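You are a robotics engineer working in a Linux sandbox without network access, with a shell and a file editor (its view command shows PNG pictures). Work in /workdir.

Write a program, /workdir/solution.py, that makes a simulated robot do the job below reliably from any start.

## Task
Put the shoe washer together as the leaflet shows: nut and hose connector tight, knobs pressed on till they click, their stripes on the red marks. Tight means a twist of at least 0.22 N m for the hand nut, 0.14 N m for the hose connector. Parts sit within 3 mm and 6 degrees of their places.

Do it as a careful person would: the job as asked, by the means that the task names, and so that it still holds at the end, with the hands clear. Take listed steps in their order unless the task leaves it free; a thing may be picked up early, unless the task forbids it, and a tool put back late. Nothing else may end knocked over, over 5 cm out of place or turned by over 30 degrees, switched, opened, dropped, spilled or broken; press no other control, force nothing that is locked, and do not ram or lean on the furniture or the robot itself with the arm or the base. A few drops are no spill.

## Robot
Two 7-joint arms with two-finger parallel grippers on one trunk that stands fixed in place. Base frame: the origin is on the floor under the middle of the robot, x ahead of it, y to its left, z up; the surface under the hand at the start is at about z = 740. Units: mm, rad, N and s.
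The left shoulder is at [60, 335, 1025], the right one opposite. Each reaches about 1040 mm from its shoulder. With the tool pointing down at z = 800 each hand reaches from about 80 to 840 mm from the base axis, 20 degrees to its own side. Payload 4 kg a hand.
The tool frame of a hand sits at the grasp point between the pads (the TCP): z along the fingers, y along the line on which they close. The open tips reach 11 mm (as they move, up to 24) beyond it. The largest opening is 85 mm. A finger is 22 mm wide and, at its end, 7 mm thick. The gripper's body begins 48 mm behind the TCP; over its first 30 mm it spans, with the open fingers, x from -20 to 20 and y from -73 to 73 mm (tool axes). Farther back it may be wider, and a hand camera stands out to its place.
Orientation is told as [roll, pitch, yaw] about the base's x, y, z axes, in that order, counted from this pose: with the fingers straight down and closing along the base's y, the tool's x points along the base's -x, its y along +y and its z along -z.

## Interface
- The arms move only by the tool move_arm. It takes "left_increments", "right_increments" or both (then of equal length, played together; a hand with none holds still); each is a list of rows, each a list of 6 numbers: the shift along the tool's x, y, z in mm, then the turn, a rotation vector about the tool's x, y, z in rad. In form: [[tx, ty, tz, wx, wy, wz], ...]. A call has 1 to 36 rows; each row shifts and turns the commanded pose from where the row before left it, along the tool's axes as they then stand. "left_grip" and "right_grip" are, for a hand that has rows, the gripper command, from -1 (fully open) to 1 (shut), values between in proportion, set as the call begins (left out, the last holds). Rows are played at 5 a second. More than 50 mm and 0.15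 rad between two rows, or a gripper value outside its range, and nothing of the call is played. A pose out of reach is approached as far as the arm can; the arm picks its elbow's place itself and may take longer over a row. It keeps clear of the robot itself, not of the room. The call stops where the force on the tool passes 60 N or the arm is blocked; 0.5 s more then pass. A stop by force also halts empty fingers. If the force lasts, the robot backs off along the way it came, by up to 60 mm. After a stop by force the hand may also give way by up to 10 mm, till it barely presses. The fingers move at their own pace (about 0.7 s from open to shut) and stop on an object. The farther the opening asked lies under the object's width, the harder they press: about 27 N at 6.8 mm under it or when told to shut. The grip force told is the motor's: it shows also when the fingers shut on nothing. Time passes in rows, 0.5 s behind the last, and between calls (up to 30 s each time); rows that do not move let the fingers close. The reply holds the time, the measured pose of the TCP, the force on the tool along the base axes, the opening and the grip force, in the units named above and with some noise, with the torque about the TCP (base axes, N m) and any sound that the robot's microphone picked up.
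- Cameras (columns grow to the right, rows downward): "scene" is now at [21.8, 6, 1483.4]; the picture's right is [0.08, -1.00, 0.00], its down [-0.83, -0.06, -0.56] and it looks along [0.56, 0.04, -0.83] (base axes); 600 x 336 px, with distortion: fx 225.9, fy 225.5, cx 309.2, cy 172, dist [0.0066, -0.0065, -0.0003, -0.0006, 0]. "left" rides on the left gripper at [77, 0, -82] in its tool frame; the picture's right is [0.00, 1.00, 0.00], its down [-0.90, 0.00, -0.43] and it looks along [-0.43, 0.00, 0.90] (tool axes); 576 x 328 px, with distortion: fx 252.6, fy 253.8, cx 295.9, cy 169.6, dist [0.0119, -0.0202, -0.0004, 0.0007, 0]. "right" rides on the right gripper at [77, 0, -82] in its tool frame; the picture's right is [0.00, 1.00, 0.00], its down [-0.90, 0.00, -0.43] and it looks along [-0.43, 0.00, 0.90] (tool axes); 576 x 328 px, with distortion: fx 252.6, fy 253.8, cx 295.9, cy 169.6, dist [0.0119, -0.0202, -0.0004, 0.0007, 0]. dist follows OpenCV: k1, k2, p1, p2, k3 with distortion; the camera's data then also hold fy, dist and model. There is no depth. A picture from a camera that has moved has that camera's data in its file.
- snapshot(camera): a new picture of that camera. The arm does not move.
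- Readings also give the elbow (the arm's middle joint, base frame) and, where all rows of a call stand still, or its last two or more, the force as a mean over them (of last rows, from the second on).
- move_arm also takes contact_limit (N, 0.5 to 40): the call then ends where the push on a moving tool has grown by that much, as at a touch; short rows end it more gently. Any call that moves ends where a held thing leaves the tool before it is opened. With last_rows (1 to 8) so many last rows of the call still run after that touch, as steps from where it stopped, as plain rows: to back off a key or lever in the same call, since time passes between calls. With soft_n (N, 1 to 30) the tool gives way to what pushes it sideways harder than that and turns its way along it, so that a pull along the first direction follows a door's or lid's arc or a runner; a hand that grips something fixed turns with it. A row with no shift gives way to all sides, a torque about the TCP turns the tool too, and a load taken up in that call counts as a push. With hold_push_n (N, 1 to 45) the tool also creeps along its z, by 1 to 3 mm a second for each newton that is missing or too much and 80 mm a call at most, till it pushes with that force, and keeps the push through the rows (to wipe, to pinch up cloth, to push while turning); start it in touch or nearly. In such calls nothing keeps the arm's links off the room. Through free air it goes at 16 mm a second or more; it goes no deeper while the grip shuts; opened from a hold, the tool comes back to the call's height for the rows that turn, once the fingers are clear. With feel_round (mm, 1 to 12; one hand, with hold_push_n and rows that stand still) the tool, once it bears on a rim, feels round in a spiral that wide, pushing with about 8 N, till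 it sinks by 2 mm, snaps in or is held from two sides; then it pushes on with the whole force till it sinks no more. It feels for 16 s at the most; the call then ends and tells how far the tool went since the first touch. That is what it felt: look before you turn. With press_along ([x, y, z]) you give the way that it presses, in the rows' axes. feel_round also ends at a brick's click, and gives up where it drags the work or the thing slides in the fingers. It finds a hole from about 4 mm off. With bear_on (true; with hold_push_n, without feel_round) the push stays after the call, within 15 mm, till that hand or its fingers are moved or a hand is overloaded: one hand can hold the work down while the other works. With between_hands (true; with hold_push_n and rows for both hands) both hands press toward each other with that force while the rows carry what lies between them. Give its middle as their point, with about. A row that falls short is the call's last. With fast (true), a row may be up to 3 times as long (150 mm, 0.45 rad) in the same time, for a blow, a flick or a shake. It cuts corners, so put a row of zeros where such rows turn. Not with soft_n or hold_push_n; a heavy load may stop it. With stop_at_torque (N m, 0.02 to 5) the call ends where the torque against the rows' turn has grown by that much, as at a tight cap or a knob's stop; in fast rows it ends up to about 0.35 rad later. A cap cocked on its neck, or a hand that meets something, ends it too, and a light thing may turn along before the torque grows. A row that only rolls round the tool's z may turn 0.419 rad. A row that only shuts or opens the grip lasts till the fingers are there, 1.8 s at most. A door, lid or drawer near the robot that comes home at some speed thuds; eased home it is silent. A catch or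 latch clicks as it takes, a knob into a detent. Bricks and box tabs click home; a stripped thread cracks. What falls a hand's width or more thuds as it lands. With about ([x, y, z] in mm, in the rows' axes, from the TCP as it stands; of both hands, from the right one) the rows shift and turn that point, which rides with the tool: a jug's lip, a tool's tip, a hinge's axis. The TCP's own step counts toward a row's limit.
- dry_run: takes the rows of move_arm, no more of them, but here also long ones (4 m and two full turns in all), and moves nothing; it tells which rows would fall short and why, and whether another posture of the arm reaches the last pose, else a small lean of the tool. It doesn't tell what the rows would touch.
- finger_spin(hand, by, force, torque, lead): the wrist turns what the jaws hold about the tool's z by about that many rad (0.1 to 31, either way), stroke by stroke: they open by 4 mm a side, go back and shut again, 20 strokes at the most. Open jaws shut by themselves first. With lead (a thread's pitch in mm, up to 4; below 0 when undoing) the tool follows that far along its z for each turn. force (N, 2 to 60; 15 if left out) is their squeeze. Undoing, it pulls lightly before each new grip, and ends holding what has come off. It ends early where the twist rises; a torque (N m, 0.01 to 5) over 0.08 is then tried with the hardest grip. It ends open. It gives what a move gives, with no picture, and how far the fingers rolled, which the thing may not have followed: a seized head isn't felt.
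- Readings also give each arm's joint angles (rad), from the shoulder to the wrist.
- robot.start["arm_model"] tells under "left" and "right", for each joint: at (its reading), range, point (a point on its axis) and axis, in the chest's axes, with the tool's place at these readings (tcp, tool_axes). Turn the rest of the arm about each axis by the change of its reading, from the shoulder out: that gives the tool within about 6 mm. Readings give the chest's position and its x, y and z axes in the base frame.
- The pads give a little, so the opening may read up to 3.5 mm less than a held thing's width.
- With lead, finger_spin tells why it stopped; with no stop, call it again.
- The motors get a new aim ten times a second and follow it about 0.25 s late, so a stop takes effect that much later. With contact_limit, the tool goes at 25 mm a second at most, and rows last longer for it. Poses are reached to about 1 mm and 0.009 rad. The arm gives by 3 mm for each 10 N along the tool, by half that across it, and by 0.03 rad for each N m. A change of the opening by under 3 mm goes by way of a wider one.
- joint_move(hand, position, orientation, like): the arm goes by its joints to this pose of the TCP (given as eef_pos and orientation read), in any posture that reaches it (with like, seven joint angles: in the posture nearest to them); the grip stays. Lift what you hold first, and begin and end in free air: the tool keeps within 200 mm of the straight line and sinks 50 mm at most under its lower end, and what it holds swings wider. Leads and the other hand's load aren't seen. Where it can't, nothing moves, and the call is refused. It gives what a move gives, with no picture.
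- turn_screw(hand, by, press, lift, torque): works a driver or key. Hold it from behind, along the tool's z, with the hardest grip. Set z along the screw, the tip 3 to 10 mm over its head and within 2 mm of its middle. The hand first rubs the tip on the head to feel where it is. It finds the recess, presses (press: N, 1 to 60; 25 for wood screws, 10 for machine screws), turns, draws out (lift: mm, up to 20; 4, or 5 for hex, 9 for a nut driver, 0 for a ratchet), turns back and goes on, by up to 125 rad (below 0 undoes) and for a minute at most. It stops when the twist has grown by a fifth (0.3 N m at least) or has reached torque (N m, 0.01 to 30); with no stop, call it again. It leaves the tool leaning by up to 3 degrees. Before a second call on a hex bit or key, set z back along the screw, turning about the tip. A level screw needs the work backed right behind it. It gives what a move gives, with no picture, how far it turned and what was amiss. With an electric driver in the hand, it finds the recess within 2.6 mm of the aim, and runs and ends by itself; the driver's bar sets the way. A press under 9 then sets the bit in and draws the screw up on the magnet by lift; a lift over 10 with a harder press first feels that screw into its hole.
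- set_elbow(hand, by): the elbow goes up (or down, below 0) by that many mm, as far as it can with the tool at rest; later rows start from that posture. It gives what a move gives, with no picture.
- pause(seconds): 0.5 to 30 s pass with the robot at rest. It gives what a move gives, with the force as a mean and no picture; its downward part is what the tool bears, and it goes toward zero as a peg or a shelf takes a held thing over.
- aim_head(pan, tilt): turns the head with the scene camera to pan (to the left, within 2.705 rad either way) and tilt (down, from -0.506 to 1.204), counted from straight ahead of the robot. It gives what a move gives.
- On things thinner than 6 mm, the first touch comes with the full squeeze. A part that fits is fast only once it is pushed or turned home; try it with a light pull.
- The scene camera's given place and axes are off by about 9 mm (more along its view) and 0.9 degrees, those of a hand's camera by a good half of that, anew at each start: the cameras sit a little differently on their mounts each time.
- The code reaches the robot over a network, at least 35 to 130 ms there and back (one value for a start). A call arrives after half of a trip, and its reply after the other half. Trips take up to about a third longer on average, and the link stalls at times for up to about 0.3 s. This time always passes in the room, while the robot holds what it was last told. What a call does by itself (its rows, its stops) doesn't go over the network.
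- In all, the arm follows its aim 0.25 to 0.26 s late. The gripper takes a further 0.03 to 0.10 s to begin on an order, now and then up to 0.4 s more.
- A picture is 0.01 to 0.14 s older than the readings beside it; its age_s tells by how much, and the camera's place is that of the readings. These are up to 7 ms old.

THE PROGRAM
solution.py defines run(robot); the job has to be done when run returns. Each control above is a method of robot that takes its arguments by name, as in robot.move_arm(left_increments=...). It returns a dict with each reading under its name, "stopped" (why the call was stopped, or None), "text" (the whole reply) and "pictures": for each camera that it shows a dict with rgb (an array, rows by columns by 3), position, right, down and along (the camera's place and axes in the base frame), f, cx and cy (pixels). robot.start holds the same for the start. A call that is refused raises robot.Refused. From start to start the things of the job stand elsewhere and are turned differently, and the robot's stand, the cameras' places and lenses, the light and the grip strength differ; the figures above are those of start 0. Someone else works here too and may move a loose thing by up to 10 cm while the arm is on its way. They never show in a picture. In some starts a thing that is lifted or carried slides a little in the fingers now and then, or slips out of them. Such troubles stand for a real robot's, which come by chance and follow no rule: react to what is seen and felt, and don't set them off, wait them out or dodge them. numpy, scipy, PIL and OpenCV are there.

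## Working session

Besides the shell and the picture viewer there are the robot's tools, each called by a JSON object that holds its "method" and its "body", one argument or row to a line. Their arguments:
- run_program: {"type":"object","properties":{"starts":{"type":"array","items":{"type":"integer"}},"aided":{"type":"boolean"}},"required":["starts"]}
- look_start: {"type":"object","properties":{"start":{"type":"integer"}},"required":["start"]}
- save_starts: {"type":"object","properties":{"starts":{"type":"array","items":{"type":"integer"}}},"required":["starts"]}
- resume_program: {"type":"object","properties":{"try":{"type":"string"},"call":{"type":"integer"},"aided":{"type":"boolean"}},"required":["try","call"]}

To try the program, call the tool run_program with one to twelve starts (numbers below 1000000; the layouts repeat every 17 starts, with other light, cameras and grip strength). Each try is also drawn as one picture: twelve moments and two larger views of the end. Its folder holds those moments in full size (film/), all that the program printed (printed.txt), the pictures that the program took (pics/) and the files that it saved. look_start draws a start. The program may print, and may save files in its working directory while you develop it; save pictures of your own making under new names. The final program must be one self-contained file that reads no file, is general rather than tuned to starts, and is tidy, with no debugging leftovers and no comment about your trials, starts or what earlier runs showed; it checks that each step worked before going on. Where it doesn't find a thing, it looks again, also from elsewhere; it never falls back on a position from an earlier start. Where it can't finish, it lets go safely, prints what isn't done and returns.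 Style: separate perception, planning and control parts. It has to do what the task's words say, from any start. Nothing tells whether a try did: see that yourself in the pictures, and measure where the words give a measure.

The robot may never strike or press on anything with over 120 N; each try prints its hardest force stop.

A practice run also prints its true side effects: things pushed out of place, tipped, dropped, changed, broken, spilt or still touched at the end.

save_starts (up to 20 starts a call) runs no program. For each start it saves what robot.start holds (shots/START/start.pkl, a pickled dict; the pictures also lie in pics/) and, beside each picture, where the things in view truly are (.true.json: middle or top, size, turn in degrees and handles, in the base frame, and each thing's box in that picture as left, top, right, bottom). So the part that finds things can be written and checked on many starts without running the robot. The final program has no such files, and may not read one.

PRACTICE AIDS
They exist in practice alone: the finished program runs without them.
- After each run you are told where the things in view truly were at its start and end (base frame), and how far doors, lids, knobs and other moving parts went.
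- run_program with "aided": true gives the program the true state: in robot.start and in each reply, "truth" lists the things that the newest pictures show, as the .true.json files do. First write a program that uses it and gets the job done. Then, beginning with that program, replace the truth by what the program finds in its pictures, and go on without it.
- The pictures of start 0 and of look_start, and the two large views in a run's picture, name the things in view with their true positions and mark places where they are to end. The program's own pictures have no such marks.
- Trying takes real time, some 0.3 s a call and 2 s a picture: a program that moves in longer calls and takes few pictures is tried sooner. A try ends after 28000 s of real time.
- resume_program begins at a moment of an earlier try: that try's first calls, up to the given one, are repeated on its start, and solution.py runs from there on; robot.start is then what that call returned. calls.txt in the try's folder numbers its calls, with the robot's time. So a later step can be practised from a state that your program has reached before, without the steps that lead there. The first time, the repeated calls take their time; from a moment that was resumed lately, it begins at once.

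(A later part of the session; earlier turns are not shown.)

```bash
cd /workdir; cat src/50_paths.py src/60_grasps.py
```

```text
# ======================================================================================
# Planning: reach, room and paths
# ======================================================================================

CRUISE = 195.0          # across the table the hand and its load keep this far above it
ROOMY = 30.0            # more room than this is not told apart


def eased(distance, angle, pace=30.0):
    """Shares of a move, one for each row, that start and end gently."""
    count = int(np.ceil(max(distance / pace, angle / 0.09))) + 1
    even = np.arange(1, count + 1) / count
    return even * even * (3 - 2 * even)


def line(start, end, pace=30.0):
    """Poses along the straight way, without the start."""
    return np.array([blend(start, end, share) for share in eased(*gap(start, end), pace)])


def downward(spin=0.0, tilt=0.0):
    """The tool pointing down, tilted toward its camera's side and then turned about the upright."""
    return turn(z=spin) @ turn(y=np.pi + tilt)


class Arm:
    """An arm's reach, worked out for the posture with the elbow up."""

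    def __init__(self, side, start):
        model = start["arm_model"][side]
        points = np.array(model["point"])
        self.side, self.sign = side, 1 if side == "left" else -1
        self.shoulder = start["chest position"] + points[1] @ np.array(start["chest axes"])
        self.upper, self.fore = norm(points[3] - points[1]), norm(points[5] - points[3])
        self.hand = norm(model["tcp"] - points[5])
        self.rest = shift(*self.shoulder + (250, 210 * self.sign, 130)) @ downward(np.pi, 0.2)

    def joints(self, positions, directions):
        """Wrist, elbow and the wrist's hinge for places and directions of the tool."""
        wrist = positions - self.hand * directions
        span, toward = norm(wrist - self.shoulder)[..., None], unit(wrist - self.shoulder)
        along = (self.upper ** 2 - self.fore ** 2 + span ** 2) / (2 * span)
        out = np.sqrt(np.maximum(self.upper ** 2 - along ** 2, 0))
        elbow = self.shoulder + along * toward + out * unit(UP - toward * toward[..., 2:])
        return wrist, elbow, unit(np.cross(wrist - elbow, directions))

    def roll(self, poses):
        """The last joint's angle."""
        hinge = self.joints(poses[..., :3, 3], poses[..., :3, 2])[2]
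        return np.arctan2(-dot(hinge, poses[..., :3, 0]), -dot(hinge, poses[..., :3, 1]))

    def strain(self, poses):
        """0 for poses well within reach, rising to 1 at its bounds."""
        wrist, elbow, _ = self.joints(poses[..., :3, 3], poses[..., :3, 2])
        span = norm(wrist - self.shoulder)
        bend = np.arccos(np.clip(dot(unit(wrist - elbow), poses[..., :3, 2]), -1, 1))
        stretch = self.upper + self.fore - 14
        return np.max([np.zeros_like(span), 1 + (span - stretch) / 45, 1 + (275 - span) / 45,
                       1 + (bend - 1.95) / 0.15, 1 + (0.3 - bend) / 0.2, 1 + (abs(self.roll(poses)) - 2.8) / 0.4,
                       1 + (150 - norm((wrist - self.shoulder)[..., :2])) / 60], axis=0)

    def arc(self, start, end, pace=30.0):
        """Poses along a straight way on which the last joint turns evenly, so never past its ends."""
        rolls = self.roll(start), self.roll(end)
        angle = abs(rolls[1] - rolls[0]) + norm(end[:3, 2] - start[:3, 2])
        while True:
            shares = np.r_[0, eased(gap(start, end)[0], angle, pace)][:, None]
            positions = start[:3, 3] + shares * (end[:3, 3] - start[:3, 3])
            z = unit(start[:3, 2] + shares * (end[:3, 2] - start[:3, 2]))
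            hinge, roll = self.joints(positions, z)[2], rolls[0] + shares * (rolls[1] - rolls[0])
            y = -np.cos(roll) * hinge - np.sin(roll) * np.cross(z, hinge)
            poses = np.tile(np.eye(4), (len(shares), 1, 1))
            poses[:, :3] = np.stack([np.cross(y, z), y, z, positions], -1)
            turns = np.arccos(np.clip((np.sum(poses[1:, :3, :3] * poses[:-1, :3, :3], (1, 2)) - 1) / 2, -1, 1))
            if turns.max() < 0.14 or angle > 15:
                return poses[1:]
            angle = max(angle, 0.09 * len(turns)) * 1.25


class Room:
    """What a hand has to keep clear of, and the ways that it has."""

    def __init__(self, arm, bodies, opening, load=None):
        self.arm, self.bodies = arm, bodies
        self.spheres = hand_spheres(round(opening))
        if load is not None:
            self.spheres = np.vstack([self.spheres, np.c_[apply(load.pose, load.kind.spheres[:, :3]),
                                                          load.kind.spheres[:, 3]]])

    def _balls(self, poses):
        wrist, elbow, _ = self.arm.joints(poses[:, :3, 3], poses[:, :3, 2])
        forearm = wrist[:, None] + np.linspace(0.2, 1, 5)[:, None] * (elbow - wrist)[:, None]
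        middles = np.einsum("nij,kj->nki", poses[:, :3, :3], self.spheres[:, :3]) + poses[:, None, :3, 3]
        return np.concatenate([middles, forearm], 1), np.r_[self.spheres[:, 3], 55, 60, 65, 70, 75]

    def heights(self, poses):
        """How far the lowest point of the hand and its load is above the table."""
        middles, radii = self._balls(np.reshape(poses, (-1, 4, 4)))
        return (middles[..., 2] - radii).min(1) - TABLE_HEIGHT

    def clearance(self, poses):
        """The room round the hand at each pose; the table is known so well that a third will do."""
        poses = np.asarray(poses)
        middles, radii = self._balls(poses.reshape(-1, 4, 4))
        radii = np.broadcast_to(radii, middles.shape[:2])
        room = np.minimum(3 * (middles[..., 2] - radii - TABLE_HEIGHT), ROOMY)
        for body in self.bodies:
            low, high = body.bounds
            near = np.all(abs(middles - (low + high) / 2) < (high - low) / 2 + radii[..., None] + ROOMY, axis=-1)
            if near.any():
                room[near] = np.minimum(room[near], body.distance(middles[near]) - radii[near])
        return room.min(1).reshape(poses.shape[:-2])

    def allows(self, poses, room, strain=1.0):
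        return self.arm.strain(poses).max() <= strain and bool(np.all(self.clearance(poses) >= room))

    def _climbs(self, pose, height):
        """Ways from a pose up to a height: straight, slanting toward the shoulder, or along the tool."""
        rise = height - self.heights(pose)[0]
        strain = max(1.0, self.arm.strain(pose) + 0.1)
        room = min(self.clearance(pose) - 1.5, 12)
        inward = unit((self.arm.shoulder - pose[:3, 3]) * (1, 1, 0))
        if rise <= 0:
            yield pose, np.zeros((0, 4, 4))
            return
        backward = -pose[:3, 2] * (1, 1, 0) / max(-pose[2, 2], 0.5)
        slants = [0 * inward, 0.35 * inward, backward, 0.8 * inward, -0.4 * inward]
        slants += [0.5 * apply(turn(z=angle), inward) for angle in (1.0, -1.0, 2.0, -2.0)]
        for slant, tilt in sorted(itertools.product(slants, (0, 0.3, 0.55)), key=lambda way: norm(way[0]) + 1.5 * way[1]):
            top = frame(pose[:3, 3] + rise * (UP + slant), (turn(*np.cross(UP, inward) * tilt) @ pose)[:3, :3])
            top = raised(top, height - self.heights(top)[0])
            if self.arm.strain(top) <= 1:
                way = line(pose, top, 22)
                if self.allows(way, np.minimum(room + norm(way[:, :3, 3] - pose[:3, 3]) / 25, 12), strain):
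                    yield top, way

    def routes(self, start, end):
        """Ways from one pose to another, the plainest first; each is a table of poses."""
        strain = max(1.0, self.arm.strain(start) + 0.1, self.arm.strain(end) + 0.1)
        lowest = min(self.heights([start, end]))
        if lowest >= CRUISE or norm((end - start)[:2, 3]) < 90:
            way = self.arm.arc(start, end)
            room = min(self.clearance([start, end]).min() - 1.5, 15)
            if self.allows(way, room, strain) and self.heights(way).min() > min(lowest, CRUISE) - 12:
                yield way
        for height in (CRUISE, TUB_TOP + 16, TUB_TOP + 45, TUB_TOP + 80, TUB_TOP + 120):
            ups = list(itertools.islice(self._climbs(start, height), 3))
            downs = list(itertools.islice(self._climbs(end, height), 3)) if ups else []
            for (first, up), (last, down) in itertools.product(ups, downs):
                room = min(self.clearance([first, last]).min() - 1.5, 18)
                for across in self._crossings(first, last):
                    if self.allows(across, room, strain) and self.heights(across).min() > CRUISE - 25:
                        yield np.concatenate([up, across, down[-2::-1], end[None]])
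                        break

    def _crossings(self, first, last):
        direct = self.arm.arc(first, last)
        yield direct
        middle = direct[len(direct) // 2]
        outward = unit((middle[:3, 3] - self.arm.shoulder) * (1, 1, 0))
        for out, up in ((0, 40), (-100, 20), (100, 20), (-180, 60)):
            via = shift(*out * outward + up * UP) @ middle
            yield np.concatenate([self.arm.arc(first, via), self.arm.arc(via, last)])


def viewpoints(room, target, distance, current, wish=UP, roll=None, earlier=(), floor=0.0):
    """Tool poses from which the camera sees a point, the best first.

    `wish` is the direction to look from, `roll` the last joint's angle to prefer, and `earlier` are
    places that it has been seen from and that the new one is to differ from.  The hand stays
    `floor` above the table.
    """
    directions = [UP] + [apply(turn(z=spin) @ turn(y=tilt), UP) for tilt in (0.25, 0.5, 0.8)
                         for spin in np.arange(12) * np.pi / 6]
    poses, costs = [], []
    for direction, reach in itertools.product(directions, (distance, distance * 1.35)):
        if first_hit(room.bodies, target + direction * reach, -direction[None])[0] < reach - 25:
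            continue
        likeness = sum(ramp(norm(direction - unit(place - target)), 0.6, 0.1) for place in earlier)
        for spin in np.arange(12) * np.pi / 6:
            camera = shift(*target + direction * reach) @ swing(UP, direction) @ downward(spin)
            poses.append(camera @ inverse(CAMERA_ON_TOOL))
            costs.append(2 * norm(direction - wish) + 2 * likeness + 2 * (reach / distance - 1))
    if not poses:
        return []
    poses, arm = np.array(poses), room.arm
    strain, rolls = arm.strain(poses), arm.roll(poses)
    costs += 0.5 * strain + 0.5 * (1 + poses[:, 2, 2]) + norm(poses[:, :3, 3] - current[:3, 3]) / 600
    costs += 0.12 * abs(rolls - arm.roll(current)) if roll is None else 0.6 * abs(rolls - roll)
    poses = poses[np.argsort(costs)][strain[np.argsort(costs)] < 0.9]
    return poses[(room.clearance(poses) >= 20) & (room.heights(poses) >= floor)] if len(poses) else []
# ======================================================================================
# Planning: grasps and placings
# ======================================================================================

HOVER = 90.0            # the hand takes its last look from this far above a grasp
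ABOVE_MOUTH = 14.0      # a part is brought this far above where it goes in
RELEASE = 9.0           # the fingers open by this much to let go
MOST_DROP = 65.0        # the farthest that a part may slide down the spindle by itself
PARKED_HAND = (block("finger", (-130, 130), (-130, 130), (-30, 500)),)


def hold(pads, spin, tilt, width, bite, cost=0.0):
    """A grip with a point between the pads, `bite` short of their tips: the tool's pose, the width and a cost."""
    return shift(*pads) @ downward(spin, tilt) @ shift(z=bite - finger_tip(width)), width, cost


def end_holds(kind):
    """Grips from above on a part's hub, body or tab, which leave it free to be put in."""
    count = 4 if len(kind.widths) > 1 else kind.symmetry if kind is NUT else SPINS
    bite = 8.0 if kind.is_long else 6.0
    tilts = deg([14, 27, 37, 46, 55, *((66,) if kind.is_long else ())])
    for number, tilt in itertools.product(range(count), (0, *tilts, *-tilts)):
        spin, width = 2 * np.pi * number / count, kind.widths[number % len(kind.widths)]
        pads = np.array([*kind.grip_at, kind.tip_floor + bite * np.cos(tilt) + PAD_HALF * abs(np.sin(tilt))])
        # A tab that lies on the table can't be gripped as deep as its middle.
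        for short in (0, 3, 6, 8.5) if kind.is_long and abs(tilt) > 0.75 else (0,):
            yield hold(pads + apply(turn(z=spin), (short * np.sign(tilt), 0, 0)), spin, tilt, width, bite, short / 12)


def side_holds(kind):
    """Grips across a long part, to lay it elsewhere: from its two edges, its back and its front."""
    back = kind.solids[1].outer.outline[:, 1].max()
    sides = ((2 * back, 3), (40, 12 - back), (2 * back, 3), (22, back - 6))     # width, and how deep the tips go
    for (number, (width, depth)), tilt, height in itertools.product(enumerate(sides), deg([72, 90, 108]), (55, 85, 115)):
        pads = apply(turn(z=number * np.pi / 2), (8 * np.sin(tilt) + PAD_HALF * abs(np.cos(tilt)) - depth, 0, height))
        yield hold(pads, number * np.pi / 2, tilt, width, 8, abs(height - 85) / 100)
        yield hold(pads, number * np.pi / 2 + np.pi, -tilt, width, 8, abs(height - 85) / 100)


@lru_cache
def holds_on(kind):
    """All grips on a part, as tables of the tool's poses in its frame, of widths and of costs."""
    return [np.array(column) for column in zip(*end_holds(kind), *(side_holds(kind) if kind.is_long else ()))]


def lifted(tools, lifts):
    """Tool poses raised by each of the lifts, as steeply as what is between the fingers lets them."""
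    closing = tools[..., :3, 1]
    poses = np.repeat(tools[..., None, :, :], len(lifts), axis=-3)
    poses[..., :3, 3] += unit(UP - closing * closing[..., 2:])[..., None, :] * np.array(lifts, float)[:, None]
    return poses


def slant(tools):
    """Angle between the fingers and straight down."""
    return np.arccos(np.clip(-tools[..., 2, 2], -1, 1))


def pick_costs(arm, bodies, tools, width):
    """The cost of gripping at each tool pose (inf where it can't be done), and the opening to come with."""
    costs, openings = np.full(len(tools), np.inf), np.zeros(len(tools))
    ways = lifted(tools, (0, 12, 25, 42, 64, HOVER))
    strain = arm.strain(ways).max(1)
    able = np.flatnonzero((strain < 0.9) & (slant(tools) < deg(60)))
    able = able[Room(arm, [], width).heights(tools[able]) > 1] if len(able) else able
    for spare, penalty in ((22, 0.0), (11, 0.35)) if len(able) else ():
        room = Room(arm, bodies, width + spare).clearance(ways[able]).min(1)
        cost = np.where(room > 1.5, penalty + ramp(room, 20, 0) + 1.5 * ramp(room, 5, 1.5), np.inf)
        better = cost < costs[able]
        costs[able[better]], openings[able[better]] = cost[better], width + spare
    return costs + strain + 1.2 * slant(tools) + 2 * abs(tools[:, 2, 1]), openings


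def place_costs(arm, bodies, seat, tools, width):
    """The cost of bringing a part home with each tool pose, and how far above it the hand must let go."""
    costs, drops = np.full(len(tools), np.inf), np.zeros(len(tools))
    top = max(seat.entry + ABOVE_MOUTH, 50)
    lifts = np.linspace(top, 0, int(top / (9 if seat.way == "slide" else 25)) + 2)
    ways = lifted(tools, lifts)
    if seat.way == "screw":     # the hand needs room for its strokes
        ways = np.concatenate([ways, turned(tools[:, None], -0.45), turned(tools[:, None], 0.45)], axis=1)
    strain = arm.strain(ways).max(1)
    able = np.flatnonzero((strain < 0.9) & (slant(tools) < deg(60 if seat.way == "rest" else 52)))
    if len(able):
        room = np.minimum.accumulate(Room(arm, bodies, width + RELEASE).clearance(ways[able]), axis=1)
        if seat.way == "slide":
            last = np.maximum(np.sum(room > 4, axis=1) - 1, 0)
            room, drops[able] = room[np.arange(len(able)), last], lifts[last]
        else:
            room = room[:, -1]
        fits = (room > 1) & (drops[able] <= min(MOST_DROP, max(SPINDLE_TOP - 20 - seat.pose[2, 3], 0)))
        tightness = 2 * ramp(room, ROOMY, 1) if seat.way == "rest" else 0.5 * ramp(room, 12, 1)
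        costs[able] = np.where(fits, tightness + drops[able] / 70, np.inf)
    return costs + strain + 1.2 * slant(tools), drops


def tabulate(costs_of, tools, widths):
    """Applies a cost function to a table of tool poses, once for each pose that differs and a width at a time."""
    widths, results = np.broadcast_to(widths, tools.shape[:-2]), np.zeros((2, *tools.shape[:-2]))
    for width in np.unique(widths):
        chosen = tools[widths == width]
        _, firsts, copies = np.unique(chosen.round(2).reshape(-1, 16) + 0.0, return_index=True, return_inverse=True, axis=0)
        results[:, widths == width] = np.array(costs_of(chosen[firsts], width))[:, copies.ravel()]
    return results


def lies_long(part):
    return part.kind.is_long and lean(part.pose) > 0.2


@dataclass
class Plan:
    """How an arm is to pick a part up so that it can put it in a seat."""
    cost: float
    arm: Arm
    part: Part
    seat: Seat
    tool: np.ndarray
    width: float
    opening: float
    twist: float    # the closing fingers turn the part by this much

    @property
    def hover(self):
        return lifted(self.tool, [HOVER])[0]


@dataclass
class Placing:
    """How the part in a hand is to go into a seat."""
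    cost: float
    seat: Seat
    goal: np.ndarray    # the part's pose in the washer's frame
    drop: float


class Planner:
    """Chooses among arms, grasps and seats for the scene as it is known now."""

    def __init__(self, scene, arms):
        self.scene, self.arms = scene, arms

    def obstacles(self, arm, *without):
        parked = [Body(PARKED_HAND, frame(other.rest[:3, 3])) for other in self.arms if other is not arm]
        return [*self.scene.bodies(*without), *parked]

    def plans(self, parts, seats, arms=None, near=None, twists=(0.0,)):
        """All workable plans, the cheapest first; `near` is a tool pose to stay close to."""
        found = []
        for arm, part, twist in itertools.product(arms or self.arms, parts, twists):
            holds, widths, costs = holds_on(part.kind)
            bodies, tools = self.obstacles(arm, part), turned(part.pose, twist) @ holds
            picks, openings = tabulate(partial(pick_costs, arm, bodies), tools, widths * (1 + 0.7 * abs(twist)))
            costs = costs + picks + 0.8 * ramp(-arm.sign * part.middle[1], 0, 300)
            if near is not None:
                costs += 0.6 * norm(norm(tools[:, :3, :3] - near[:3, :3])) + norm((tools - near)[:, :3, 3]) / 60
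            able = np.flatnonzero(np.isfinite(costs))
            for seat in seats if len(able) else ():
                homes = self.scene.washer @ seat.goals @ holds[able, None]
                places = tabulate(partial(place_costs, arm, bodies, seat), homes, widths[able, None])[0].min(1)
                found += [Plan(costs[at] + place, arm, part, seat, tools[at], widths[at], openings[at], twist)
                          for at, place in zip(able, places) if np.isfinite(place)]
        return sorted(found, key=lambda plan: plan.cost)

    def direct_plans(self, seats):
        """Plans for the next part of a step, shared out so that awkward parts get the easy seats."""
        parts = self.scene.parts(seats[0].kind)
        plans = self.plans(parts, seats)
        costs = np.full((len(parts), len(seats)), 30.0)
        for plan in plans[::-1]:
            costs[parts.index(plan.part), seats.index(plan.seat)] = plan.cost
        pairs = {(parts[row], seats[column]) for row, column in zip(*linear_sum_assignment(costs))}
        return sorted(plans, key=lambda plan: (plan.part, plan.seat) not in pairs)

    def twisting_plans(self, seats):
        """Plans in which a part with flat sides is turned by the fingers that close on it."""
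        parts = [part for part in self.scene.parts(seats[0].kind) if len(part.kind.widths) > 1 and self.scene.stands_free(part)]
        return self.plans(parts, seats, twists=(-0.35, 0.35))

    def relay_plans(self, seats):
        """Plans to put a part elsewhere on the table, for when no grasp takes it from where it is to a seat."""
        parts = self.scene.parts(seats[0].kind)
        standing = self._relays(parts, False, lambda part: self.plans([part], seats))
        if standing and standing[0].cost < 4:
            return standing
        return [*self._relays([part for part in parts if lies_long(part)], True, self._ways_to_stand), *standing]

    def _ways_to_stand(self, part):
        return self.plans([part], self._rests(part.kind, np.eye(4), [np.r_[part.middle[:2], TABLE_HEIGHT]]))

    def _relays(self, parts, lying, plans_from):
        """Plans to stand or lay one of the parts where there are plans to go on with, the cheapest in all first."""
        found = sorted((plan for part, arm in itertools.product(parts, self.arms)
                        for plan in self.plans([part], self.resting_places(arm, part, lying), [arm])), key=lambda plan: plan.cost)
        onward = {}
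        for plan in found:
            if plan.seat not in onward and len(onward) < 40 and np.isfinite(list(onward.values())).sum() < 12:
                with self.scene.without(plan.part):
                    plans = plans_from(Part(plan.part.kind, self.scene.washer @ plan.seat.pose))
                onward[plan.seat] = plans[0].cost if plans else np.inf
        return sorted((plan for plan in found if onward.get(plan.seat, np.inf) < np.inf), key=lambda plan: plan.cost + onward[plan.seat])

    def placings(self, arm, load, width, seats, near):
        """The ways to put a held part in one of the seats, the cheapest first."""
        found = []
        for seat in seats:
            tools = self.scene.washer @ seat.goals @ inverse(load.pose)
            costs, drops = place_costs(arm, self.obstacles(arm), seat, tools, width)
            costs += 0.1 * abs(arm.roll(tools) - arm.roll(near))
            found += [Placing(cost, seat, goal, drop) for cost, goal, drop in zip(costs, seat.goals, drops) if np.isfinite(cost)]
        return sorted(found, key=lambda placing: placing.cost)

    def resting_places(self, arm, part, lying=False):
        """Free places on the table, as seats, where an arm may stand or lay a part; the handiest first."""
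        attitude = np.eye(4)
        if lying:
            along = part.pose[:3, 2]
            attitude = swing(along, unit(along * (1, 1, 0) + 1e-3 * part.pose[:3, 1])) @ frame(rotation=part.pose[:3, :3]) @ shift(z=-part.kind.height / 2)
            attitude = raised(attitude, -Part(part.kind, attitude).bounds[0][2])
        spots = apply(self.scene.table.pose, list(itertools.product(range(-255, 200, 30), range(-495, 496, 30), [0])))
        column = spots[:, None] + np.array([15, 60, 120, 180])[:, None] * UP
        room = np.min([body.distance(column) for body in self.scene.bodies(part)], axis=(0, 2)) - part.kind.patch
        handy = arm.shoulder[:2] + (470, -30 * arm.sign)
        costs = norm(spots[:, :2] - handy) / 250 + 2 * ramp(room, 130 if lying else 90, 25) + np.where(room < 25, np.inf, 0)
        chosen = []
        for spot in spots[np.argsort(costs)[:np.isfinite(costs).sum()]]:
            if len(chosen) < 6 and all(norm(spot - other) > 75 for other in chosen):
                chosen.append(spot)
        with self.scene.without(part):
            return self._rests(part.kind, attitude, chosen)

    def _rests(self, kind, attitude, spots):
        """Seats at spots on the table for a part in an attitude, in each of the headings that leave room round it."""
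        seats, bodies = [], self.scene.bodies()
        for spot, angle in itertools.product(spots, np.arange(8) * np.pi / 4):
            pose = frame(spot) @ turn(z=angle) @ attitude
            balls = apply(pose, kind.spheres[:, :3])
            if all(body.distance(balls).min() > 25 for body in bodies):
                pose = inverse(self.scene.washer) @ pose
                seats.append(Seat(kind, pose, "rest", pose[2, 3] + 40))
        return seats
```

```bash
cd /workdir; cat src/45_scene.py; sed -n 1,140p src/40_finding.py
```

```text
# ======================================================================================
# Perception: what is known of the scene
# ======================================================================================

# The plainest parts are sought first, since each one found accounts for some of the pictures.
SEARCH_ORDER = (BRUSH, FILTER, *RINGS.values(), DISC, NUT, CUP, CONNECTOR, KNOB, SPACER)


class Scene:
    """The washer, the furniture, the loose parts and those that are in their seats."""

    def __init__(self, washer):
        self.washer, self.steps = washer, leaflet_steps()
        self.table, self.loose = None, []
        self.furniture = [Body(WALL, frame(washer[:3, 3] + (70, 0, 0)))]    # till it has been seen
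        self.filled = {}    # for each filled seat, its part's pose in the washer's frame
        self.blanks = {kind: [] for kind in SEARCH_ORDER}   # where a part was believed to be, but wasn't

    def fitted(self, without=None):
        return [Part(seat.kind, self.washer @ pose) for seat, pose in self.filled.items() if seat is not without]

    def fixed(self):
        return [Body(WASHER_HULL, self.washer), *self.furniture, *self.fitted()]

    def bodies(self, *without):
        return [*self.fixed(), *(part for part in self.loose if part not in without)]

    @contextmanager
    def without(self, part):
        """The scene as it will be once a part has been taken away."""
        loose, self.loose = self.loose, [other for other in self.loose if other is not part]
        yield
        self.loose = loose

    def vacant(self, seats=None):
        return [seat for seat in seats or itertools.chain(*self.steps) if seat not in self.filled]

    def parts(self, kind):
        return [part for part in self.loose if part.kind is kind]

    def missing(self):
        """How many parts of each kind are neither in a seat nor known to lie about."""
        counts = {kind: sum(seat.kind is kind for seat in self.vacant()) - len(self.parts(kind)) for kind in SEARCH_ORDER}
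        return {kind: count for kind, count in counts.items() if count > 0}

    def stands_free(self, part):
        """Whether a part stands on the bare table, so that one view tells its whole pose."""
        foot = part.pose[:3, 3]
        return (lean(part.pose) < 0.01 and abs(foot[2] - TABLE_HEIGHT) < 0.5
                and all(body.distance(foot) > 5 for body in self.fixed()))

    def orient(self, views, tub_views):
        """Settles the side that the console is on and fits washer, cameras and furniture."""
        self.washer = facing([*views, *tub_views], self.washer)
        cameras = list({id(view.camera): view.camera for view in tub_views}.values())
        near = [view for view in views if norm((view.eye - self.washer[:3, 3])[:2]) < 330]
        fit = fit_edges([*tub_views, *near], Body(WASHER, self.washer), np.multiply(LEVEL, 3), (3, 2, 1.5), cameras=cameras)
        note("orient", fit.pose, share=fit.share, mounts=[step_between(np.eye(4), c.mount) * (1, 1, 1, 57, 57, 57) for c in cameras])  #DEBUG
        self.washer = fit.pose
        self.table, self.furniture = find_furniture([Sight(view, self.fixed()[:1]) for view in views], self.washer)

    def forget_gone(self, views):
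        """Forgets the loose parts that fresh views show not to be where they were, and gives them."""
        sights = [Sight(view, self.bodies()) for view in views]
        agreements = [match(part, sights, new=False) for part in self.loose]
        gone = [part for part, agreement in zip(self.loose, agreements) if agreement.views > 0.7 and agreement.overlap < 0.3]
        for part, agreement in zip(self.loose, agreements):  #DEBUG
            if agreement.views > 0.7 and agreement.overlap < 0.45: note("weak " + part.kind.name, part.pose, overlap=agreement.overlap, views=agreement.views)  #DEBUG
        self.loose = [part for part in self.loose if part not in gone]
        return gone

    def seek_missing(self, views):
        bodies = self.bodies()
        sights = [Sight(view, bodies) for view in views]
        for kind, count in self.missing().items():
            before = len(self.loose)  #DEBUG
            self.loose += find(kind, sights, self.table, bodies, count, self.blanks[kind])
            for part in self.loose[before:]: note("found " + kind.name, part.pose, m=getattr(part, "m", None) and (part.m.overlap, part.m.views, part.share))  #DEBUG

    def reassess(self, part, views):
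        """Works out a loose part's pose anew from close views; forgets the part if it isn't there."""
        bodies = self.bodies(part)
        sights = [Sight(view, bodies) for view in views]
        place, fit = part.middle, estimate(part.kind, part.middle, sights, bodies, [part.pose])
        agreement = match(Part(part.kind, fit.pose), sights, new=False)
        note("reassess " + part.kind.name, fit.pose, share=fit.share, overlap=agreement.overlap, moved=gap(part.pose, fit.pose))  #DEBUG
        part.pose, part.views = fit.pose, views
        if agreement.overlap < 0.45 or fit.share < 0.35 or collides(part, bodies):
            self.loose.remove(part)
            self.blanks[part.kind].append(place)

    def confirm(self, part, view):
        """Corrects a loose part's pose, if a fresh view shows it about where it was."""
        bodies = self.bodies(part)
        fit = measure(part, [*part.views, view], bodies)
        seen = Part(part.kind, fit.pose)
        agreement = match(seen, [Sight(view, bodies)], new=False)
        share = fit_edges([view], seen, np.multiply(LEVEL, 0.3), (1.5,), bodies).share
        note("confirm " + part.kind.name, fit.pose, share=share, overlap=agreement.overlap, views=agreement.views, moved=step_between(part.pose, fit.pose) * (1, 1, 1, 57, 57, 57))  #DEBUG
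        if agreement.overlap < 0.5 or share < 0.55 or norm(seen.middle - part.middle) > 10:
            return False
        part.pose = fit.pose
        return True

    def track_washer(self, view, others=()):
        """Follows the washer, which isn't fixed to the table; False if the view doesn't show it as expected."""
        for spread, reaches in ((2, (3, 2, 1.5)), (10, (16, 10, 6, 3, 2, 1.5))):
            fit = fit_edges([view], Body(WASHER, self.washer), np.multiply(LEVEL, spread), reaches, [*self.fitted(), *others])
            note("washer", None, share=fit.share, moved=step_between(self.washer, fit.pose)[[0, 1, 5]] * (1, 1, 57), doubt=fit.doubt[[0, 1, 5]] * (1, 1, 57))  #DEBUG
            if fit.share > 0.65:
                step = abs(step_between(self.washer, fit.pose))
                if np.any((step > np.multiply(LEVEL, 0.9) + 3 * fit.doubt)[[0, 1, 5]]):
                    self.washer = fit.pose
                return True
        return False

    def seat_error(self, seat, views):
        """The step from a filled seat to its part as the views show it; None if the part isn't there."""
        part = Part(seat.kind, self.washer @ self.filled[seat])
        bodies = [Body(WASHER, self.washer), *self.fitted(seat)]
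        start = aligned(part, views, bodies) if seat.kind is KNOB else part
        fit = fit_edges(views, start, (1, 1, 2, 1e-5, 1e-5, 0.1), (4, 2, 1.5), bodies)
        agreement = match(Part(seat.kind, fit.pose), [Sight(view, bodies) for view in views], new=False)
        note("seated " + seat.kind.name, None, share=fit.share, overlap=agreement.overlap, views=agreement.views, error=step_between(part.pose, fit.pose)[[0, 1, 2, 5]] * (1, 1, 1, 57))  #DEBUG
        return step_between(part.pose, fit.pose) if agreement.overlap * fit.share > 0.15 else None
# ======================================================================================
# Perception: finding things
# ======================================================================================

CHANCE = np.random.default_rng(0)
# Colours that a surface of another colour may be taken for.
BLUISH = ("casing", "pale", "steel")
LOOKS_LIKE = {**{colour: (*SHADES,) for colour in (*SHADES, "mesh", "wall")}, **{colour: (*SHADES, "blue") for colour in BLUISH},
              "wood": ("orange", "brass", "pink", "grey", "bristle"), "orange": ("brass", "wood", "pink"),
              "yellow": ("brass",), "red": ("pink",), "blue": ("black", "bristle"), "print": TELLING, "finger": TELLING}


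class Sight:
    """A view together with the known things in it, which hide some of it and account for some."""

    def __init__(self, view, bodies=()):
        self.view, self.rays = view, view.rays(view.grid)
        self.depth = np.full(view.grid.shape[:2], 1e5, np.float32)
        self.known, self._gains = {}, {}
        for body in (*view.screens, *bodies):
            self.add(body)

    def add(self, body):
        depth, index, _ = (part.reshape(*self.depth.shape, -1) for part in body.cast(self.view.eye, self.rays))
        index = np.where(depth < self.depth[..., None], index, -1)[..., 0]
        self.depth, self._gains = np.minimum(self.depth, depth[..., 0], dtype=np.float32), {}
        colours = np.array([solid.colour for solid in body.solids] + [""])[index]
        for colour in set(colours[index >= 0]):
            covered = ndimage.binary_dilation(index >= 0 if isinstance(body, Part) else colours == colour)
            if colour in BLUISH:
                covered &= self.view.evidence("deep blue")[1::3, 1::3] < 0.5
            for alike in (colour, *LOOKS_LIKE.get(colour, ())):
                self.known[alike] = self.accounted(alike) | covered

    def at(self, table, pixels):
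        """Entries of a table over the view's grid at pixels."""
        cells = np.clip(pixels // 3, 0, np.array(table.shape[::-1]) - 1).astype(int)
        return table[cells[..., 1], cells[..., 0]]

    def accounted(self, colour):
        """The cells of the grid in which known things would account for a colour."""
        return self.known.get(colour, np.zeros(self.depth.shape, bool))

    def gain(self, colour):
        """Down to -1 where the picture lacks a colour; up to 1 where it has it and nothing known accounts for that."""
        if colour not in self._gains:
            gain = 2 * self.view.evidence(colour) - 1
            accounted = cv2.resize(self.accounted(colour).astype(np.uint8), gain.shape[::-1], interpolation=cv2.INTER_NEAREST)
            self._gains[colour] = np.where(accounted, np.minimum(gain, 0), gain)
        return self._gains[colour]

    def votes(self, colour, points):
        """The gain at each point of a table of points; 0 where it can't be seen."""
        local = apply(inverse(self.view.pose), points).astype(np.float32)
        pixels = self.view.pixels(local)
        gains = cv2.remap(self.gain(colour), pixels[..., 0], pixels[..., 1], cv2.INTER_LINEAR)
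        return gains * (self.at(self.depth, pixels) > norm(local) - 8)

    def patches(self, kind):
        """Rays to the patches of about a part's size and colour that nothing known accounts for."""
        shape = self.depth.shape[::-1]
        gain = cv2.resize(np.maximum(self.gain(kind.colour), 0), shape, interpolation=cv2.INTER_AREA)
        width = 0.6 * kind.patch * self.view.focus[0] / 3 / (self.view.eye[2] - TABLE_HEIGHT)
        contrast = cv2.GaussianBlur(gain, (0, 0), width) - cv2.GaussianBlur(gain, (0, 0), 2.5 * width)
        peaks = (contrast == ndimage.maximum_filter(contrast, int(3 * width) | 3)) & (contrast > 0.1)
        return self.rays[peaks.ravel()], self.depth[peaks]

    def compare(self, part, new):
        """A part's outline against the patch of its colour: overlap, share in sight and area gained.

        For a `new` part, what known things account for doesn't count.
        """
        view, colour = self.view, part.kind.colour
        distance = norm(part.middle - view.eye)
        corners, margin = view.project(part.corners()), 7 * view.focus[0] / distance
        low, high = corners.min(0) - margin, corners.max(0) + margin
        if np.any(high < 0) or np.any(low > view.size) or np.any(high - low > 1500):
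            return 0.0, 0.0, 0.0
        stride = max(1.0, np.sqrt(np.prod(high - low) / 4000))
        pixels = np.stack(np.meshgrid(*(np.arange(*ends, stride) for ends in zip(low, high))), -1)
        depth, index, normals = (table.reshape(*pixels.shape[:2], -1) for table in part.cast(view.eye, view.rays(pixels)))
        depth, index = depth[..., 0], index[..., 0]
        own = np.array([solid.colour == colour for solid in part.solids] + [False])[index] * 1.0
        if colour == "white":
            own *= ramp(normals[..., 2], -0.1, 0.6)     # white sides are as dim as the table
        halo = (ndimage.distance_transform_edt(index < 0) * stride < margin) & (index < 0)
        free = view.holds(pixels) & (self.at(self.depth, pixels) > np.minimum(depth, distance) - 8)
        shown = free & ~(self.at(self.accounted(colour), pixels) & (halo | new))
        found = sample(view.evidence(colour), pixels).clip(0, 1)
        joint = np.sum(own * shown) + np.sum(halo * found * np.where(shown, 1, 0.3 * free))
        gain = np.sum(own * free * sample(self.gain(colour), pixels))
        for number, solid in enumerate(part.solids):
            if solid.colour != colour and solid.colour in TELLING:
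                gain += np.sum(sample(self.gain(solid.colour), pixels)[free & (index == number)])
        return np.sum(own * shown * found) / max(joint, 1), np.sum(own * shown) / max(own.sum(), 1), gain * stride ** 2


@dataclass
class Match:
    overlap: float      # of a part's outline and the patch of its colour, from 0 to 1
    views: float        # how many full views of it the sights add up to
    gain: float         # rises with each pixel that the pose accounts for, to compare poses by


def match(part, sights, place=None, new=True):
    overlaps, shares, gains = np.array([sight.compare(part, new) for sight in sights] + [(0, 0, 0)]).T
    scales = [norm(sight.view.eye - (part.middle if place is None else place)) / sight.view.focus[0] for sight in sights]
    return Match(overlaps @ shares ** 2 / max(shares @ shares, 1e-6), shares.sum(), gains[:-1] @ np.square(scales))


@lru_cache
class Skin:
    """Points all over a shape, by which many poses of it are weighed against pictures at once."""

    def __init__(self, solids, count=330):
        body, corners = Body(solids, np.eye(4)), corners_of(solids)
        self.middle, size = (corners.min(0) + corners.max(0)) / 2, np.ptp(corners, axis=0)
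        steps = np.arange(120) + 0.5
        height = 1 - steps / 60
        self.outlooks = np.c_[np.sqrt(1 - height ** 2)[:, None] * np.c_[np.cos(2.4 * steps), np.sin(2.4 * steps)], height]
        eyes = self.middle + self.outlooks * max(600, 1.5 * norm(size))
        found = []
        for eye in eyes[::3]:
            rays = unit(self.middle + size * CHANCE.uniform(-0.5, 0.5, (250, 3)) - eye)
            depth, index, normals = body.cast(eye, rays)
            found.append(np.c_[eye + rays * np.where(index < 0, 0, depth)[:, None], normals, index][index >= 0])
        found = CHANCE.permutation(np.vstack(found))
        found = found[np.isin([solids[int(index)].colour for index in found[:, 6]], TELLING)]
        for spacing in norm(size) * 0.02 * 1.1 ** np.arange(30):
            cells = np.c_[found[:, :3] // spacing, np.round(found[:, 3:6] * 0.71)]
            chosen = found[np.unique(cells, axis=0, return_index=True)[1]]
            if len(chosen) <= count:
                break
        self.points, self.normals = chosen[:, :3], chosen[:, 3:6]
        self.colours = np.array([solids[int(index)].colour for index in chosen[:, 6]])
        self.shown = np.array([body.cast(eye, unit(self.points - eye))[0] > norm(self.points - eye) - 1 for eye in eyes])
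        self.worth = np.where(self.colours == self.colours[np.argmin(chosen[:, 6])], 4, 2) / len(chosen)

    def scores(self, poses, sights, place):
        """Each pose's silhouette, summed over the sights' gains; `place` is where the poses are about."""
```

```bash
cd /workdir; sed -n 140,435p src/40_finding.py
```

```text
        """Each pose's silhouette, summed over the sights' gains; `place` is where the poses are about."""
        points = self.points @ poses[:, :3, :3].transpose(0, 2, 1) + poses[:, None, :3, 3]
        total = np.zeros(len(poses))
        for sight in sights:
            eyes = np.einsum("nji,nj->ni", poses[:, :3, :3], sight.view.eye - poses[:, :3, 3])
            offsets = eyes - self.middle
            facing = np.maximum(eyes @ self.normals.T - dot(self.points, self.normals), 0)
            shown = self.shown[np.argmax(offsets @ self.outlooks.T, axis=1)] * facing * self.worth
            for colour in set(self.colours):
                own = self.colours == colour
                total += (dot(sight.votes(colour, points[:, own]), shown[:, own])
                          * norm(place - sight.view.eye) ** 2 / norm(offsets) ** 3)
        return total


def jostled(poses, spreads, middle):
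    """Poses shifted and turned at random, in their own axes and about a point of theirs."""
    steps = CHANCE.normal(size=(len(poses), 6)) * spreads
    moves = np.tile(np.eye(4), (len(poses), 1, 1))
    moves[:, :3, :3] = Rotation.from_rotvec(steps[:, 3:]).as_matrix()
    moves[:, :3, 3] = steps[:, :3] + middle - moves[:, :3, :3] @ middle
    return poses @ moves


def climb(rate, poses, spreads, middle, chains=16, rounds=9):
    """Improves the best rated poses by trial, dropping the laggards; gives three, the best first."""
    ratings = rate(poses)
    for number in range(rounds):
        best = np.argsort(-ratings)[:max(3, int(chains * 0.72 ** number))]
        poses, ratings, brood = poses[best], ratings[best], max(5, 60 // len(best))
        young = jostled(poses.repeat(brood, 0), np.multiply(spreads, 0.75 ** number), middle)
        poses = np.concatenate([poses[:, None], young.reshape(len(best), brood, 4, 4)], 1)
        ratings = np.c_[ratings, rate(young).reshape(len(best), brood)]
        poses, ratings = poses[np.arange(len(best)), ratings.argmax(1)], ratings.max(1)
    return poses[np.argsort(-ratings)], np.sort(ratings)[::-1]


def scattered(pose, xs, ys, headings):
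    return np.array([pose @ shift(x, y) @ turn(z=angle) for x, y, angle in itertools.product(xs, ys, headings)])


def locate(solids, sights, poses, spread, attitude=np.eye(4)):
    """The level pose, at or near one of `poses`, at which a large thing suits the sights best."""
    skin, place = Skin(solids), poses[:, :3, 3].mean(0)
    spreads = (spread, spread, 0, 0, 0, spread / norm(skin.points - skin.middle).max())
    poses, ratings = climb(lambda tried: skin.scores(tried @ attitude, sights, place), poses, spreads, np.zeros(3), 10, 10)
    return poses[0], ratings[0]


def over_table(table, points, beyond=150):
    """Which points are over the table, or a little beyond its ends, where another may adjoin it."""
    return np.all(abs(apply(inverse(table.pose), points)[..., :2]) < np.add(TABLE[0].half, (0, beyond)), axis=-1)


def seeds(kind, sights, table):
    """Points over the table at which the sights agree on a patch of a part's colour, the likeliest first."""
    rises = np.r_[min(kind.height, 30) / 2, np.arange(20, 200, 6)]
    lines = []
    for sight in sights:
        rays, depths = sight.patches(kind)
        rays, depths = rays[rays[:, 2] < -0.3], depths[rays[:, 2] < -0.3]
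        depths = np.minimum(depths, (TABLE_HEIGHT - sight.view.eye[2]) / rays[:, 2])
        lines += list(sight.view.eye + rays[:, None] * (depths[:, None] + rises / rays[:, 2:])[..., None])
    if not lines:
        return []
    lines = np.array(lines)
    around = [np.zeros(3)] + [apply(turn(z=angle), (0.7 * kind.patch, 0, 0)) for angle in np.arange(6) * np.pi / 3]
    votes = sum(sight.votes(kind.colour, lines + offset) + 0.5 * abs(sight.votes(kind.colour, lines + offset))
                for sight in sights for offset in around) / len(around)
    votes = np.where(over_table(table, lines), votes - rises / 400, -1)
    points, votes = lines[np.arange(len(lines)), votes.argmax(1)], votes.max(1)
    return [points[number] for number in np.argsort(-votes) if votes[number] > 0.15]


def rough_poses(kind, seed, sights, ground):
    """Likely poses of a part at a seed: upright on the ground, and lying or leaning."""
    skin, corners = Skin(kind.solids), corners_of(kind.solids)
    eye = min((sight.view.eye for sight in sights), key=lambda place: norm(place - seed))

    def heights(poses):
        return (poses[:, 2, :3] @ corners.T).min(1) + poses[:, 2, 3] - ground

    def guesses(leans):
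        angles = np.c_[CHANCE.uniform(0, 2 * np.pi, len(leans)), leans, CHANCE.uniform(0, 2 * np.pi, len(leans))]
        poses = np.tile(np.eye(4), (len(leans), 1, 1))
        poses[:, :3, :3] = Rotation.from_euler("ZYZ", angles).as_matrix()
        poses[:, 2, 3] -= heights(poses)
        offsets = poses[:, :3, 2] * CHANCE.uniform(0, kind.height, (len(leans), 1))
        along = (poses[:, 2, 3] + offsets[:, 2] - seed[2]) / (eye[2] - seed[2]) * CHANCE.integers(0, 2, len(leans))
        poses[:, :2, 3] = (seed + along[:, None] * (eye - seed) - offsets + CHANCE.normal(0, 4, offsets.shape))[:, :2]
        return poses

    def rate(poses):
        above = heights(poses)
        return skin.scores(poses, sights, seed) * (1 - 0.004 * above.clip(0, 25) + 0.03 * above.clip(-25, 0))

    if not kind.is_long:
        return [climb(rate, guesses(np.zeros(60)), (4, 4, 0, 0, 0, 0.4), skin.middle, 4, 7)[0][0],
                climb(rate, guesses(np.full(100, np.pi / 2)), (4, 4, 4, 0.2, 0.2, 0.4), skin.middle, 8, 7)[0][0]]
    found = []
    for leans, spreads in ((np.zeros(100), (3, 3, 5, 0, 0, 0.4)),
                           (CHANCE.choice([0.3, 0.6, 0.9, 1.2, 1.4] + [np.pi / 2] * 4, 500), (4, 4, 12, 0.1, 0.1, 0.4))):
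        found.append((*(best[0] for best in climb(rate, guesses(leans), spreads, skin.middle, 12, 7)), spreads))
    poses = []
    for pose, rating, spreads in found:
        if rating >= max(other[1] - 0.15 * abs(other[1]) for other in found):
            # The outline tells little of the roll round the long axis, or of which end is which.
            for end, side in itertools.product((0, np.pi) if lean(pose) > 0.9 else (0,), (0, np.pi)):
                variants = [pose @ shift(*skin.middle) @ turn(y=end) @ turn(z=side + roll) @ shift(*-skin.middle)
                            for roll in np.arange(-2, 3) * np.pi / 5]
                poses.append(climb(rate, np.array(variants), np.multiply(spreads, (0.7,) * 5 + (0.4,)), skin.middle, 5)[0][0])
    return poses


def aligned(part, views, others):
    """An upright part turned so that its hole, ribs, corners or stripe lie on the views' crispest edges."""
    def crispness(pose):
        groups = [group for group in (Edges(view, Part(part.kind, pose), others, 1.5) for view in views) if group.count]
        for group in groups:
            group.measure(1.0)
        return sum(group.weight.sum() - 0.3 * group.count for group in groups)

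    angles = np.arange(0, 2 * np.pi / part.kind.symmetry - 0.01, 0.087 if part.kind is DISC else 0.175)
    return Part(part.kind, max((part.pose @ turn(z=angle) for angle in angles), key=crispness))


def refine(part, views, others=(), reaches=(5, 3, 2, 1.5)):
    """Fits a part's edges; one that stands upright stays so, and on the table if it is there."""
    if lean(part.pose) > 0.01:
        return fit_edges(views, part, (5, 5, 5, 0.12, 0.12, 0.12), reaches, others, frame(part.middle))
    rise = 0.001 if abs(part.pose[2, 3] - TABLE_HEIGHT) < 0.01 else 4
    return fit_edges(views, part, (4, 4, rise, 1e-5, 1e-5, 0.2), reaches, others)


def measure(part, views, others):
    """Like `refine`, but it sets a part on the table that nearly is, and finds a heading that the outline doesn't tell."""
    fit = refine(part, views, others)
    if lean(fit.pose) > 0.01:
        return fit
    above = fit.pose[2, 3] - TABLE_HEIGHT
    part = Part(part.kind, raised(fit.pose, -above) if above < 4 else fit.pose)
    if part.kind.symmetry and not part.kind.is_long:
        part = aligned(part, views, others)
    return refine(part, views, others, (2, 1.5, 1.5))


def estimate(kind, seed, sights, bodies, guesses=()):
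    """The fit that best accounts for the sights at a seed; upright unless it is clearly not."""
    ground = seed[2] + 5 - first_hit(bodies, seed + 5 * UP, -UP[None])[0]

    def rating(fit):
        gain = match(Part(kind, fit.pose), sights, seed).gain
        return gain + abs(gain) * (0.5 * fit.share + (0.15 if kind.is_long else 0.3) * (lean(fit.pose) < 0.01))

    poses = [*guesses, *rough_poses(kind, seed, sights, ground if ground > TABLE_HEIGHT + 45 else TABLE_HEIGHT)]
    return max((measure(Part(kind, pose), [sight.view for sight in sights[:4]], bodies) for pose in poses), key=rating)


def collides(part, bodies):
    """Whether a part would be deep inside one of the bodies."""
    core = apply(part.pose, Skin(part.solids).points)
    return any(np.mean(body.distance(core) < -2) > 0.3 for body in bodies)


def find(kind, sights, table, bodies, wanted, blanks):
    """Up to `wanted` parts of a kind; each is added to the sights and to `bodies` as it is found.

    At `blanks` a close look has shown none, so only a sure find counts there.
    """
    found, doubtful, tried = [], [], []

    def accept(part):
        found.append(part)
        bodies.append(part)
        for sight in sights:
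            sight.add(part)

    for seed in seeds(kind, sights, table):
        if len(found) == wanted or len(tried) > 3 * wanted + 6:
            break
        if any(norm(seed - other) < 20 for other in tried) or any(part.distance(seed) < 12 for part in found):
            continue
        near = [sight for sight in sights if sight.view.sees(seed[None], bodies)[0]]
        near = sorted(near, key=lambda sight: norm(sight.view.eye - seed))[:7]
        if not any(sight.votes(kind.colour, seed[None, None])[0, 0] for sight in near):
            continue
        tried.append(seed)
        fit = estimate(kind, seed, near, bodies)
        part = Part(kind, fit.pose)
        if collides(part, bodies) or not over_table(table, part.middle):
            continue
        agreement = match(part, near)
        part.m, part.share = agreement, fit.share  #DEBUG
        if agreement.overlap > 0.6 and fit.share > 0.6 and agreement.views > min(1.2, 0.6 * len(sights)):
            accept(part)
        elif all(norm(part.middle - blank) > 30 for blank in blanks):
            likeness = agreement.overlap * fit.share
            if likeness > (0.25 if over_table(table, part.middle, 0) else 0.4) and agreement.views > 0.3:
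                doubtful.append((likeness * min(agreement.views, 1.5), part))
    for _, part in sorted(doubtful, key=lambda pair: -pair[0]):
        agreement = match(part, sights)
        if len(found) < wanted and agreement.overlap > 0.4 and agreement.views > 0.3:
            accept(part)
    return found


def fit_held(view, part, tool, bodies):
    """Fits a part between the fingers.  It may have slid or tipped, but only a clearly better fit counts for that."""
    closing = tool[:3, 1]
    up = unit(UP - closing * closing[2])
    pivot = frame(tool[:3, 3], np.c_[np.cross(closing, up), closing, up])

    def slid(pose, across):
        return fit_edges([view], Part(part.kind, pose), (across, 0.3, 3, 0.01, 0.06, 0.05), (6, 3, 2, 1.5), pivot=pivot)

    def clearly_better(fit, other):
        return other if other.share > max(fit.share + 0.08, 0.6) else fit

    fit = fit_edges([view], part, (0.05, 0.3, 0.5, 0.005, 0.01, 0.03), (2, 1.5), pivot=pivot)
    for across in (0.05, 3):
        fit = clearly_better(fit, slid(part.pose, across))
    if fit.share > 0.75:
        return fit
    steps = itertools.product(np.arange(-9, 10, 3), np.arange(-12, 4, 3), np.arange(-0.45, 0.46, 0.05))
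    poses = np.array([pivot @ shift(x, 0, z) @ turn(y=tip) @ inverse(pivot) @ part.pose for x, z, tip in steps])
    ratings = Skin(part.solids).scores(poses, [Sight(view, bodies)], part.middle)
    return clearly_better(fit, max((slid(pose, 3) for pose in poses[np.argsort(-ratings)[:12:2]]), key=lambda tried: tried.share))


LEVEL = (1, 1, 0.002, 1e-5, 1e-5, 0.006)    # spreads, for each mm, of a thing that stands on the table


def facing(views, washer):
    """The washer's pose or the one turned half round: whichever has the console's white top where the views show it."""
    top = np.array(list(itertools.product(range(165, 220, 10), range(-120, 121, 10), [CONSOLE_TOP])))

    def whiteness(pose):
        points = apply(pose, top)
        white = np.concatenate([sample(view.evidence("white"), view.project(points)[None])[0][view.sees(points)] for view in views])
        return np.sum(white - 0.6) / (len(white) + len(top))

    return max((washer, washer @ turn(z=np.pi)), key=whiteness)


def locate_washer(views):
    """The washer's rough pose, from views of the whole of it."""
    poses = scattered(shift(z=TABLE_HEIGHT), range(300, 750, 45), range(-270, 271, 45), np.arange(12) * np.pi / 6)
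    return facing(views, locate(WASHER_HULL, [Sight(view) for view in views], poses, 18)[0])


def locate_rails(views, near):
    """The washer's rough pose near a known place, from views into its tub."""
    poses = scattered(near, range(-75, 76, 25), range(-75, 76, 25), np.arange(18) * np.pi / 18)
    rails = tuple(solid for solid in WASHER_HULL if solid.colour == "green")
    return facing(views, locate(rails, [Sight(view) for view in views], poses, 12)[0])


def calibrate(views, washer):
    """Learns how a camera sits from its views of the washer, and fits the washer's pose."""
    camera, tries = views[0].camera, []
    for depth in (0, -10, 10, -20, 20):
        camera.mount = shift(z=depth)
        fit = fit_edges(views, Body(WASHER, washer), np.multiply(LEVEL, 8), (12, 8, 5, 3, 2, 1.5), cameras=[camera], spacing=5)
        tries.append((fit, camera.mount))
        if fit.share > 0.9:
            break
    fit, camera.mount = max(tries, key=lambda done: done[0].share)
    return fit_edges(views, Body(WASHER, fit.pose), np.multiply(LEVEL, 3), (2, 1.5), cameras=[camera])


def find_furniture(sights, washer):
    """The table, and the wall, the leaflet and the racks, which are added to the sights."""
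    level = frame(washer[:3, 3])
    table = Body(TABLE, locate(TABLE, sights, scattered(level, range(-100, 251, 50), range(-250, 251, 50), (0,)), 25)[0])
    table.pose = fit_edges([sight.view for sight in sights], table, np.multiply(LEVEL, 10), (12, 6, 3),
                           [Body(WASHER_HULL, washer)], spacing=12).pose
    furniture = []

    def add(*bodies):
        for body in bodies:
            furniture.append(body)
            for sight in sights:
                sight.add(body)

    add(Body(WALL, table.pose))
    poses = scattered(table.pose, range(-50, 200, 40), range(-400, 401, 50), (-0.3, 0, 0.3))
    stand = locate(SHEET, sights, poses, 20, SHEET_ON_STAND)[0]
    sheet = fit_edges([sight.view for sight in sights], Body(SHEET, stand @ SHEET_ON_STAND), np.multiply(LEVEL, 10),
                      (12, 8, 4, 3), [Body(WASHER_HULL, washer)], frame(stand[:3, 3]), spacing=8).pose
    add(Body(SHEET, sheet), Body(STAND, sheet @ inverse(SHEET_ON_STAND)))
    for side in (1, -1):
        poses = scattered(table.pose, range(-200, 201, 50), side * np.arange(0, 570, 25), (-0.3, 0, 0.3))
        rack = Body(RACK, locate(RACK, sights, poses, 12)[0])
        add(Body(RACK, fit_edges([sight.view for sight in sights], rack, np.multiply(LEVEL, 10), (10, 6, 3),
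                                 [Body(WASHER_HULL, washer)], spacing=5).pose))
    return table, furniture
```

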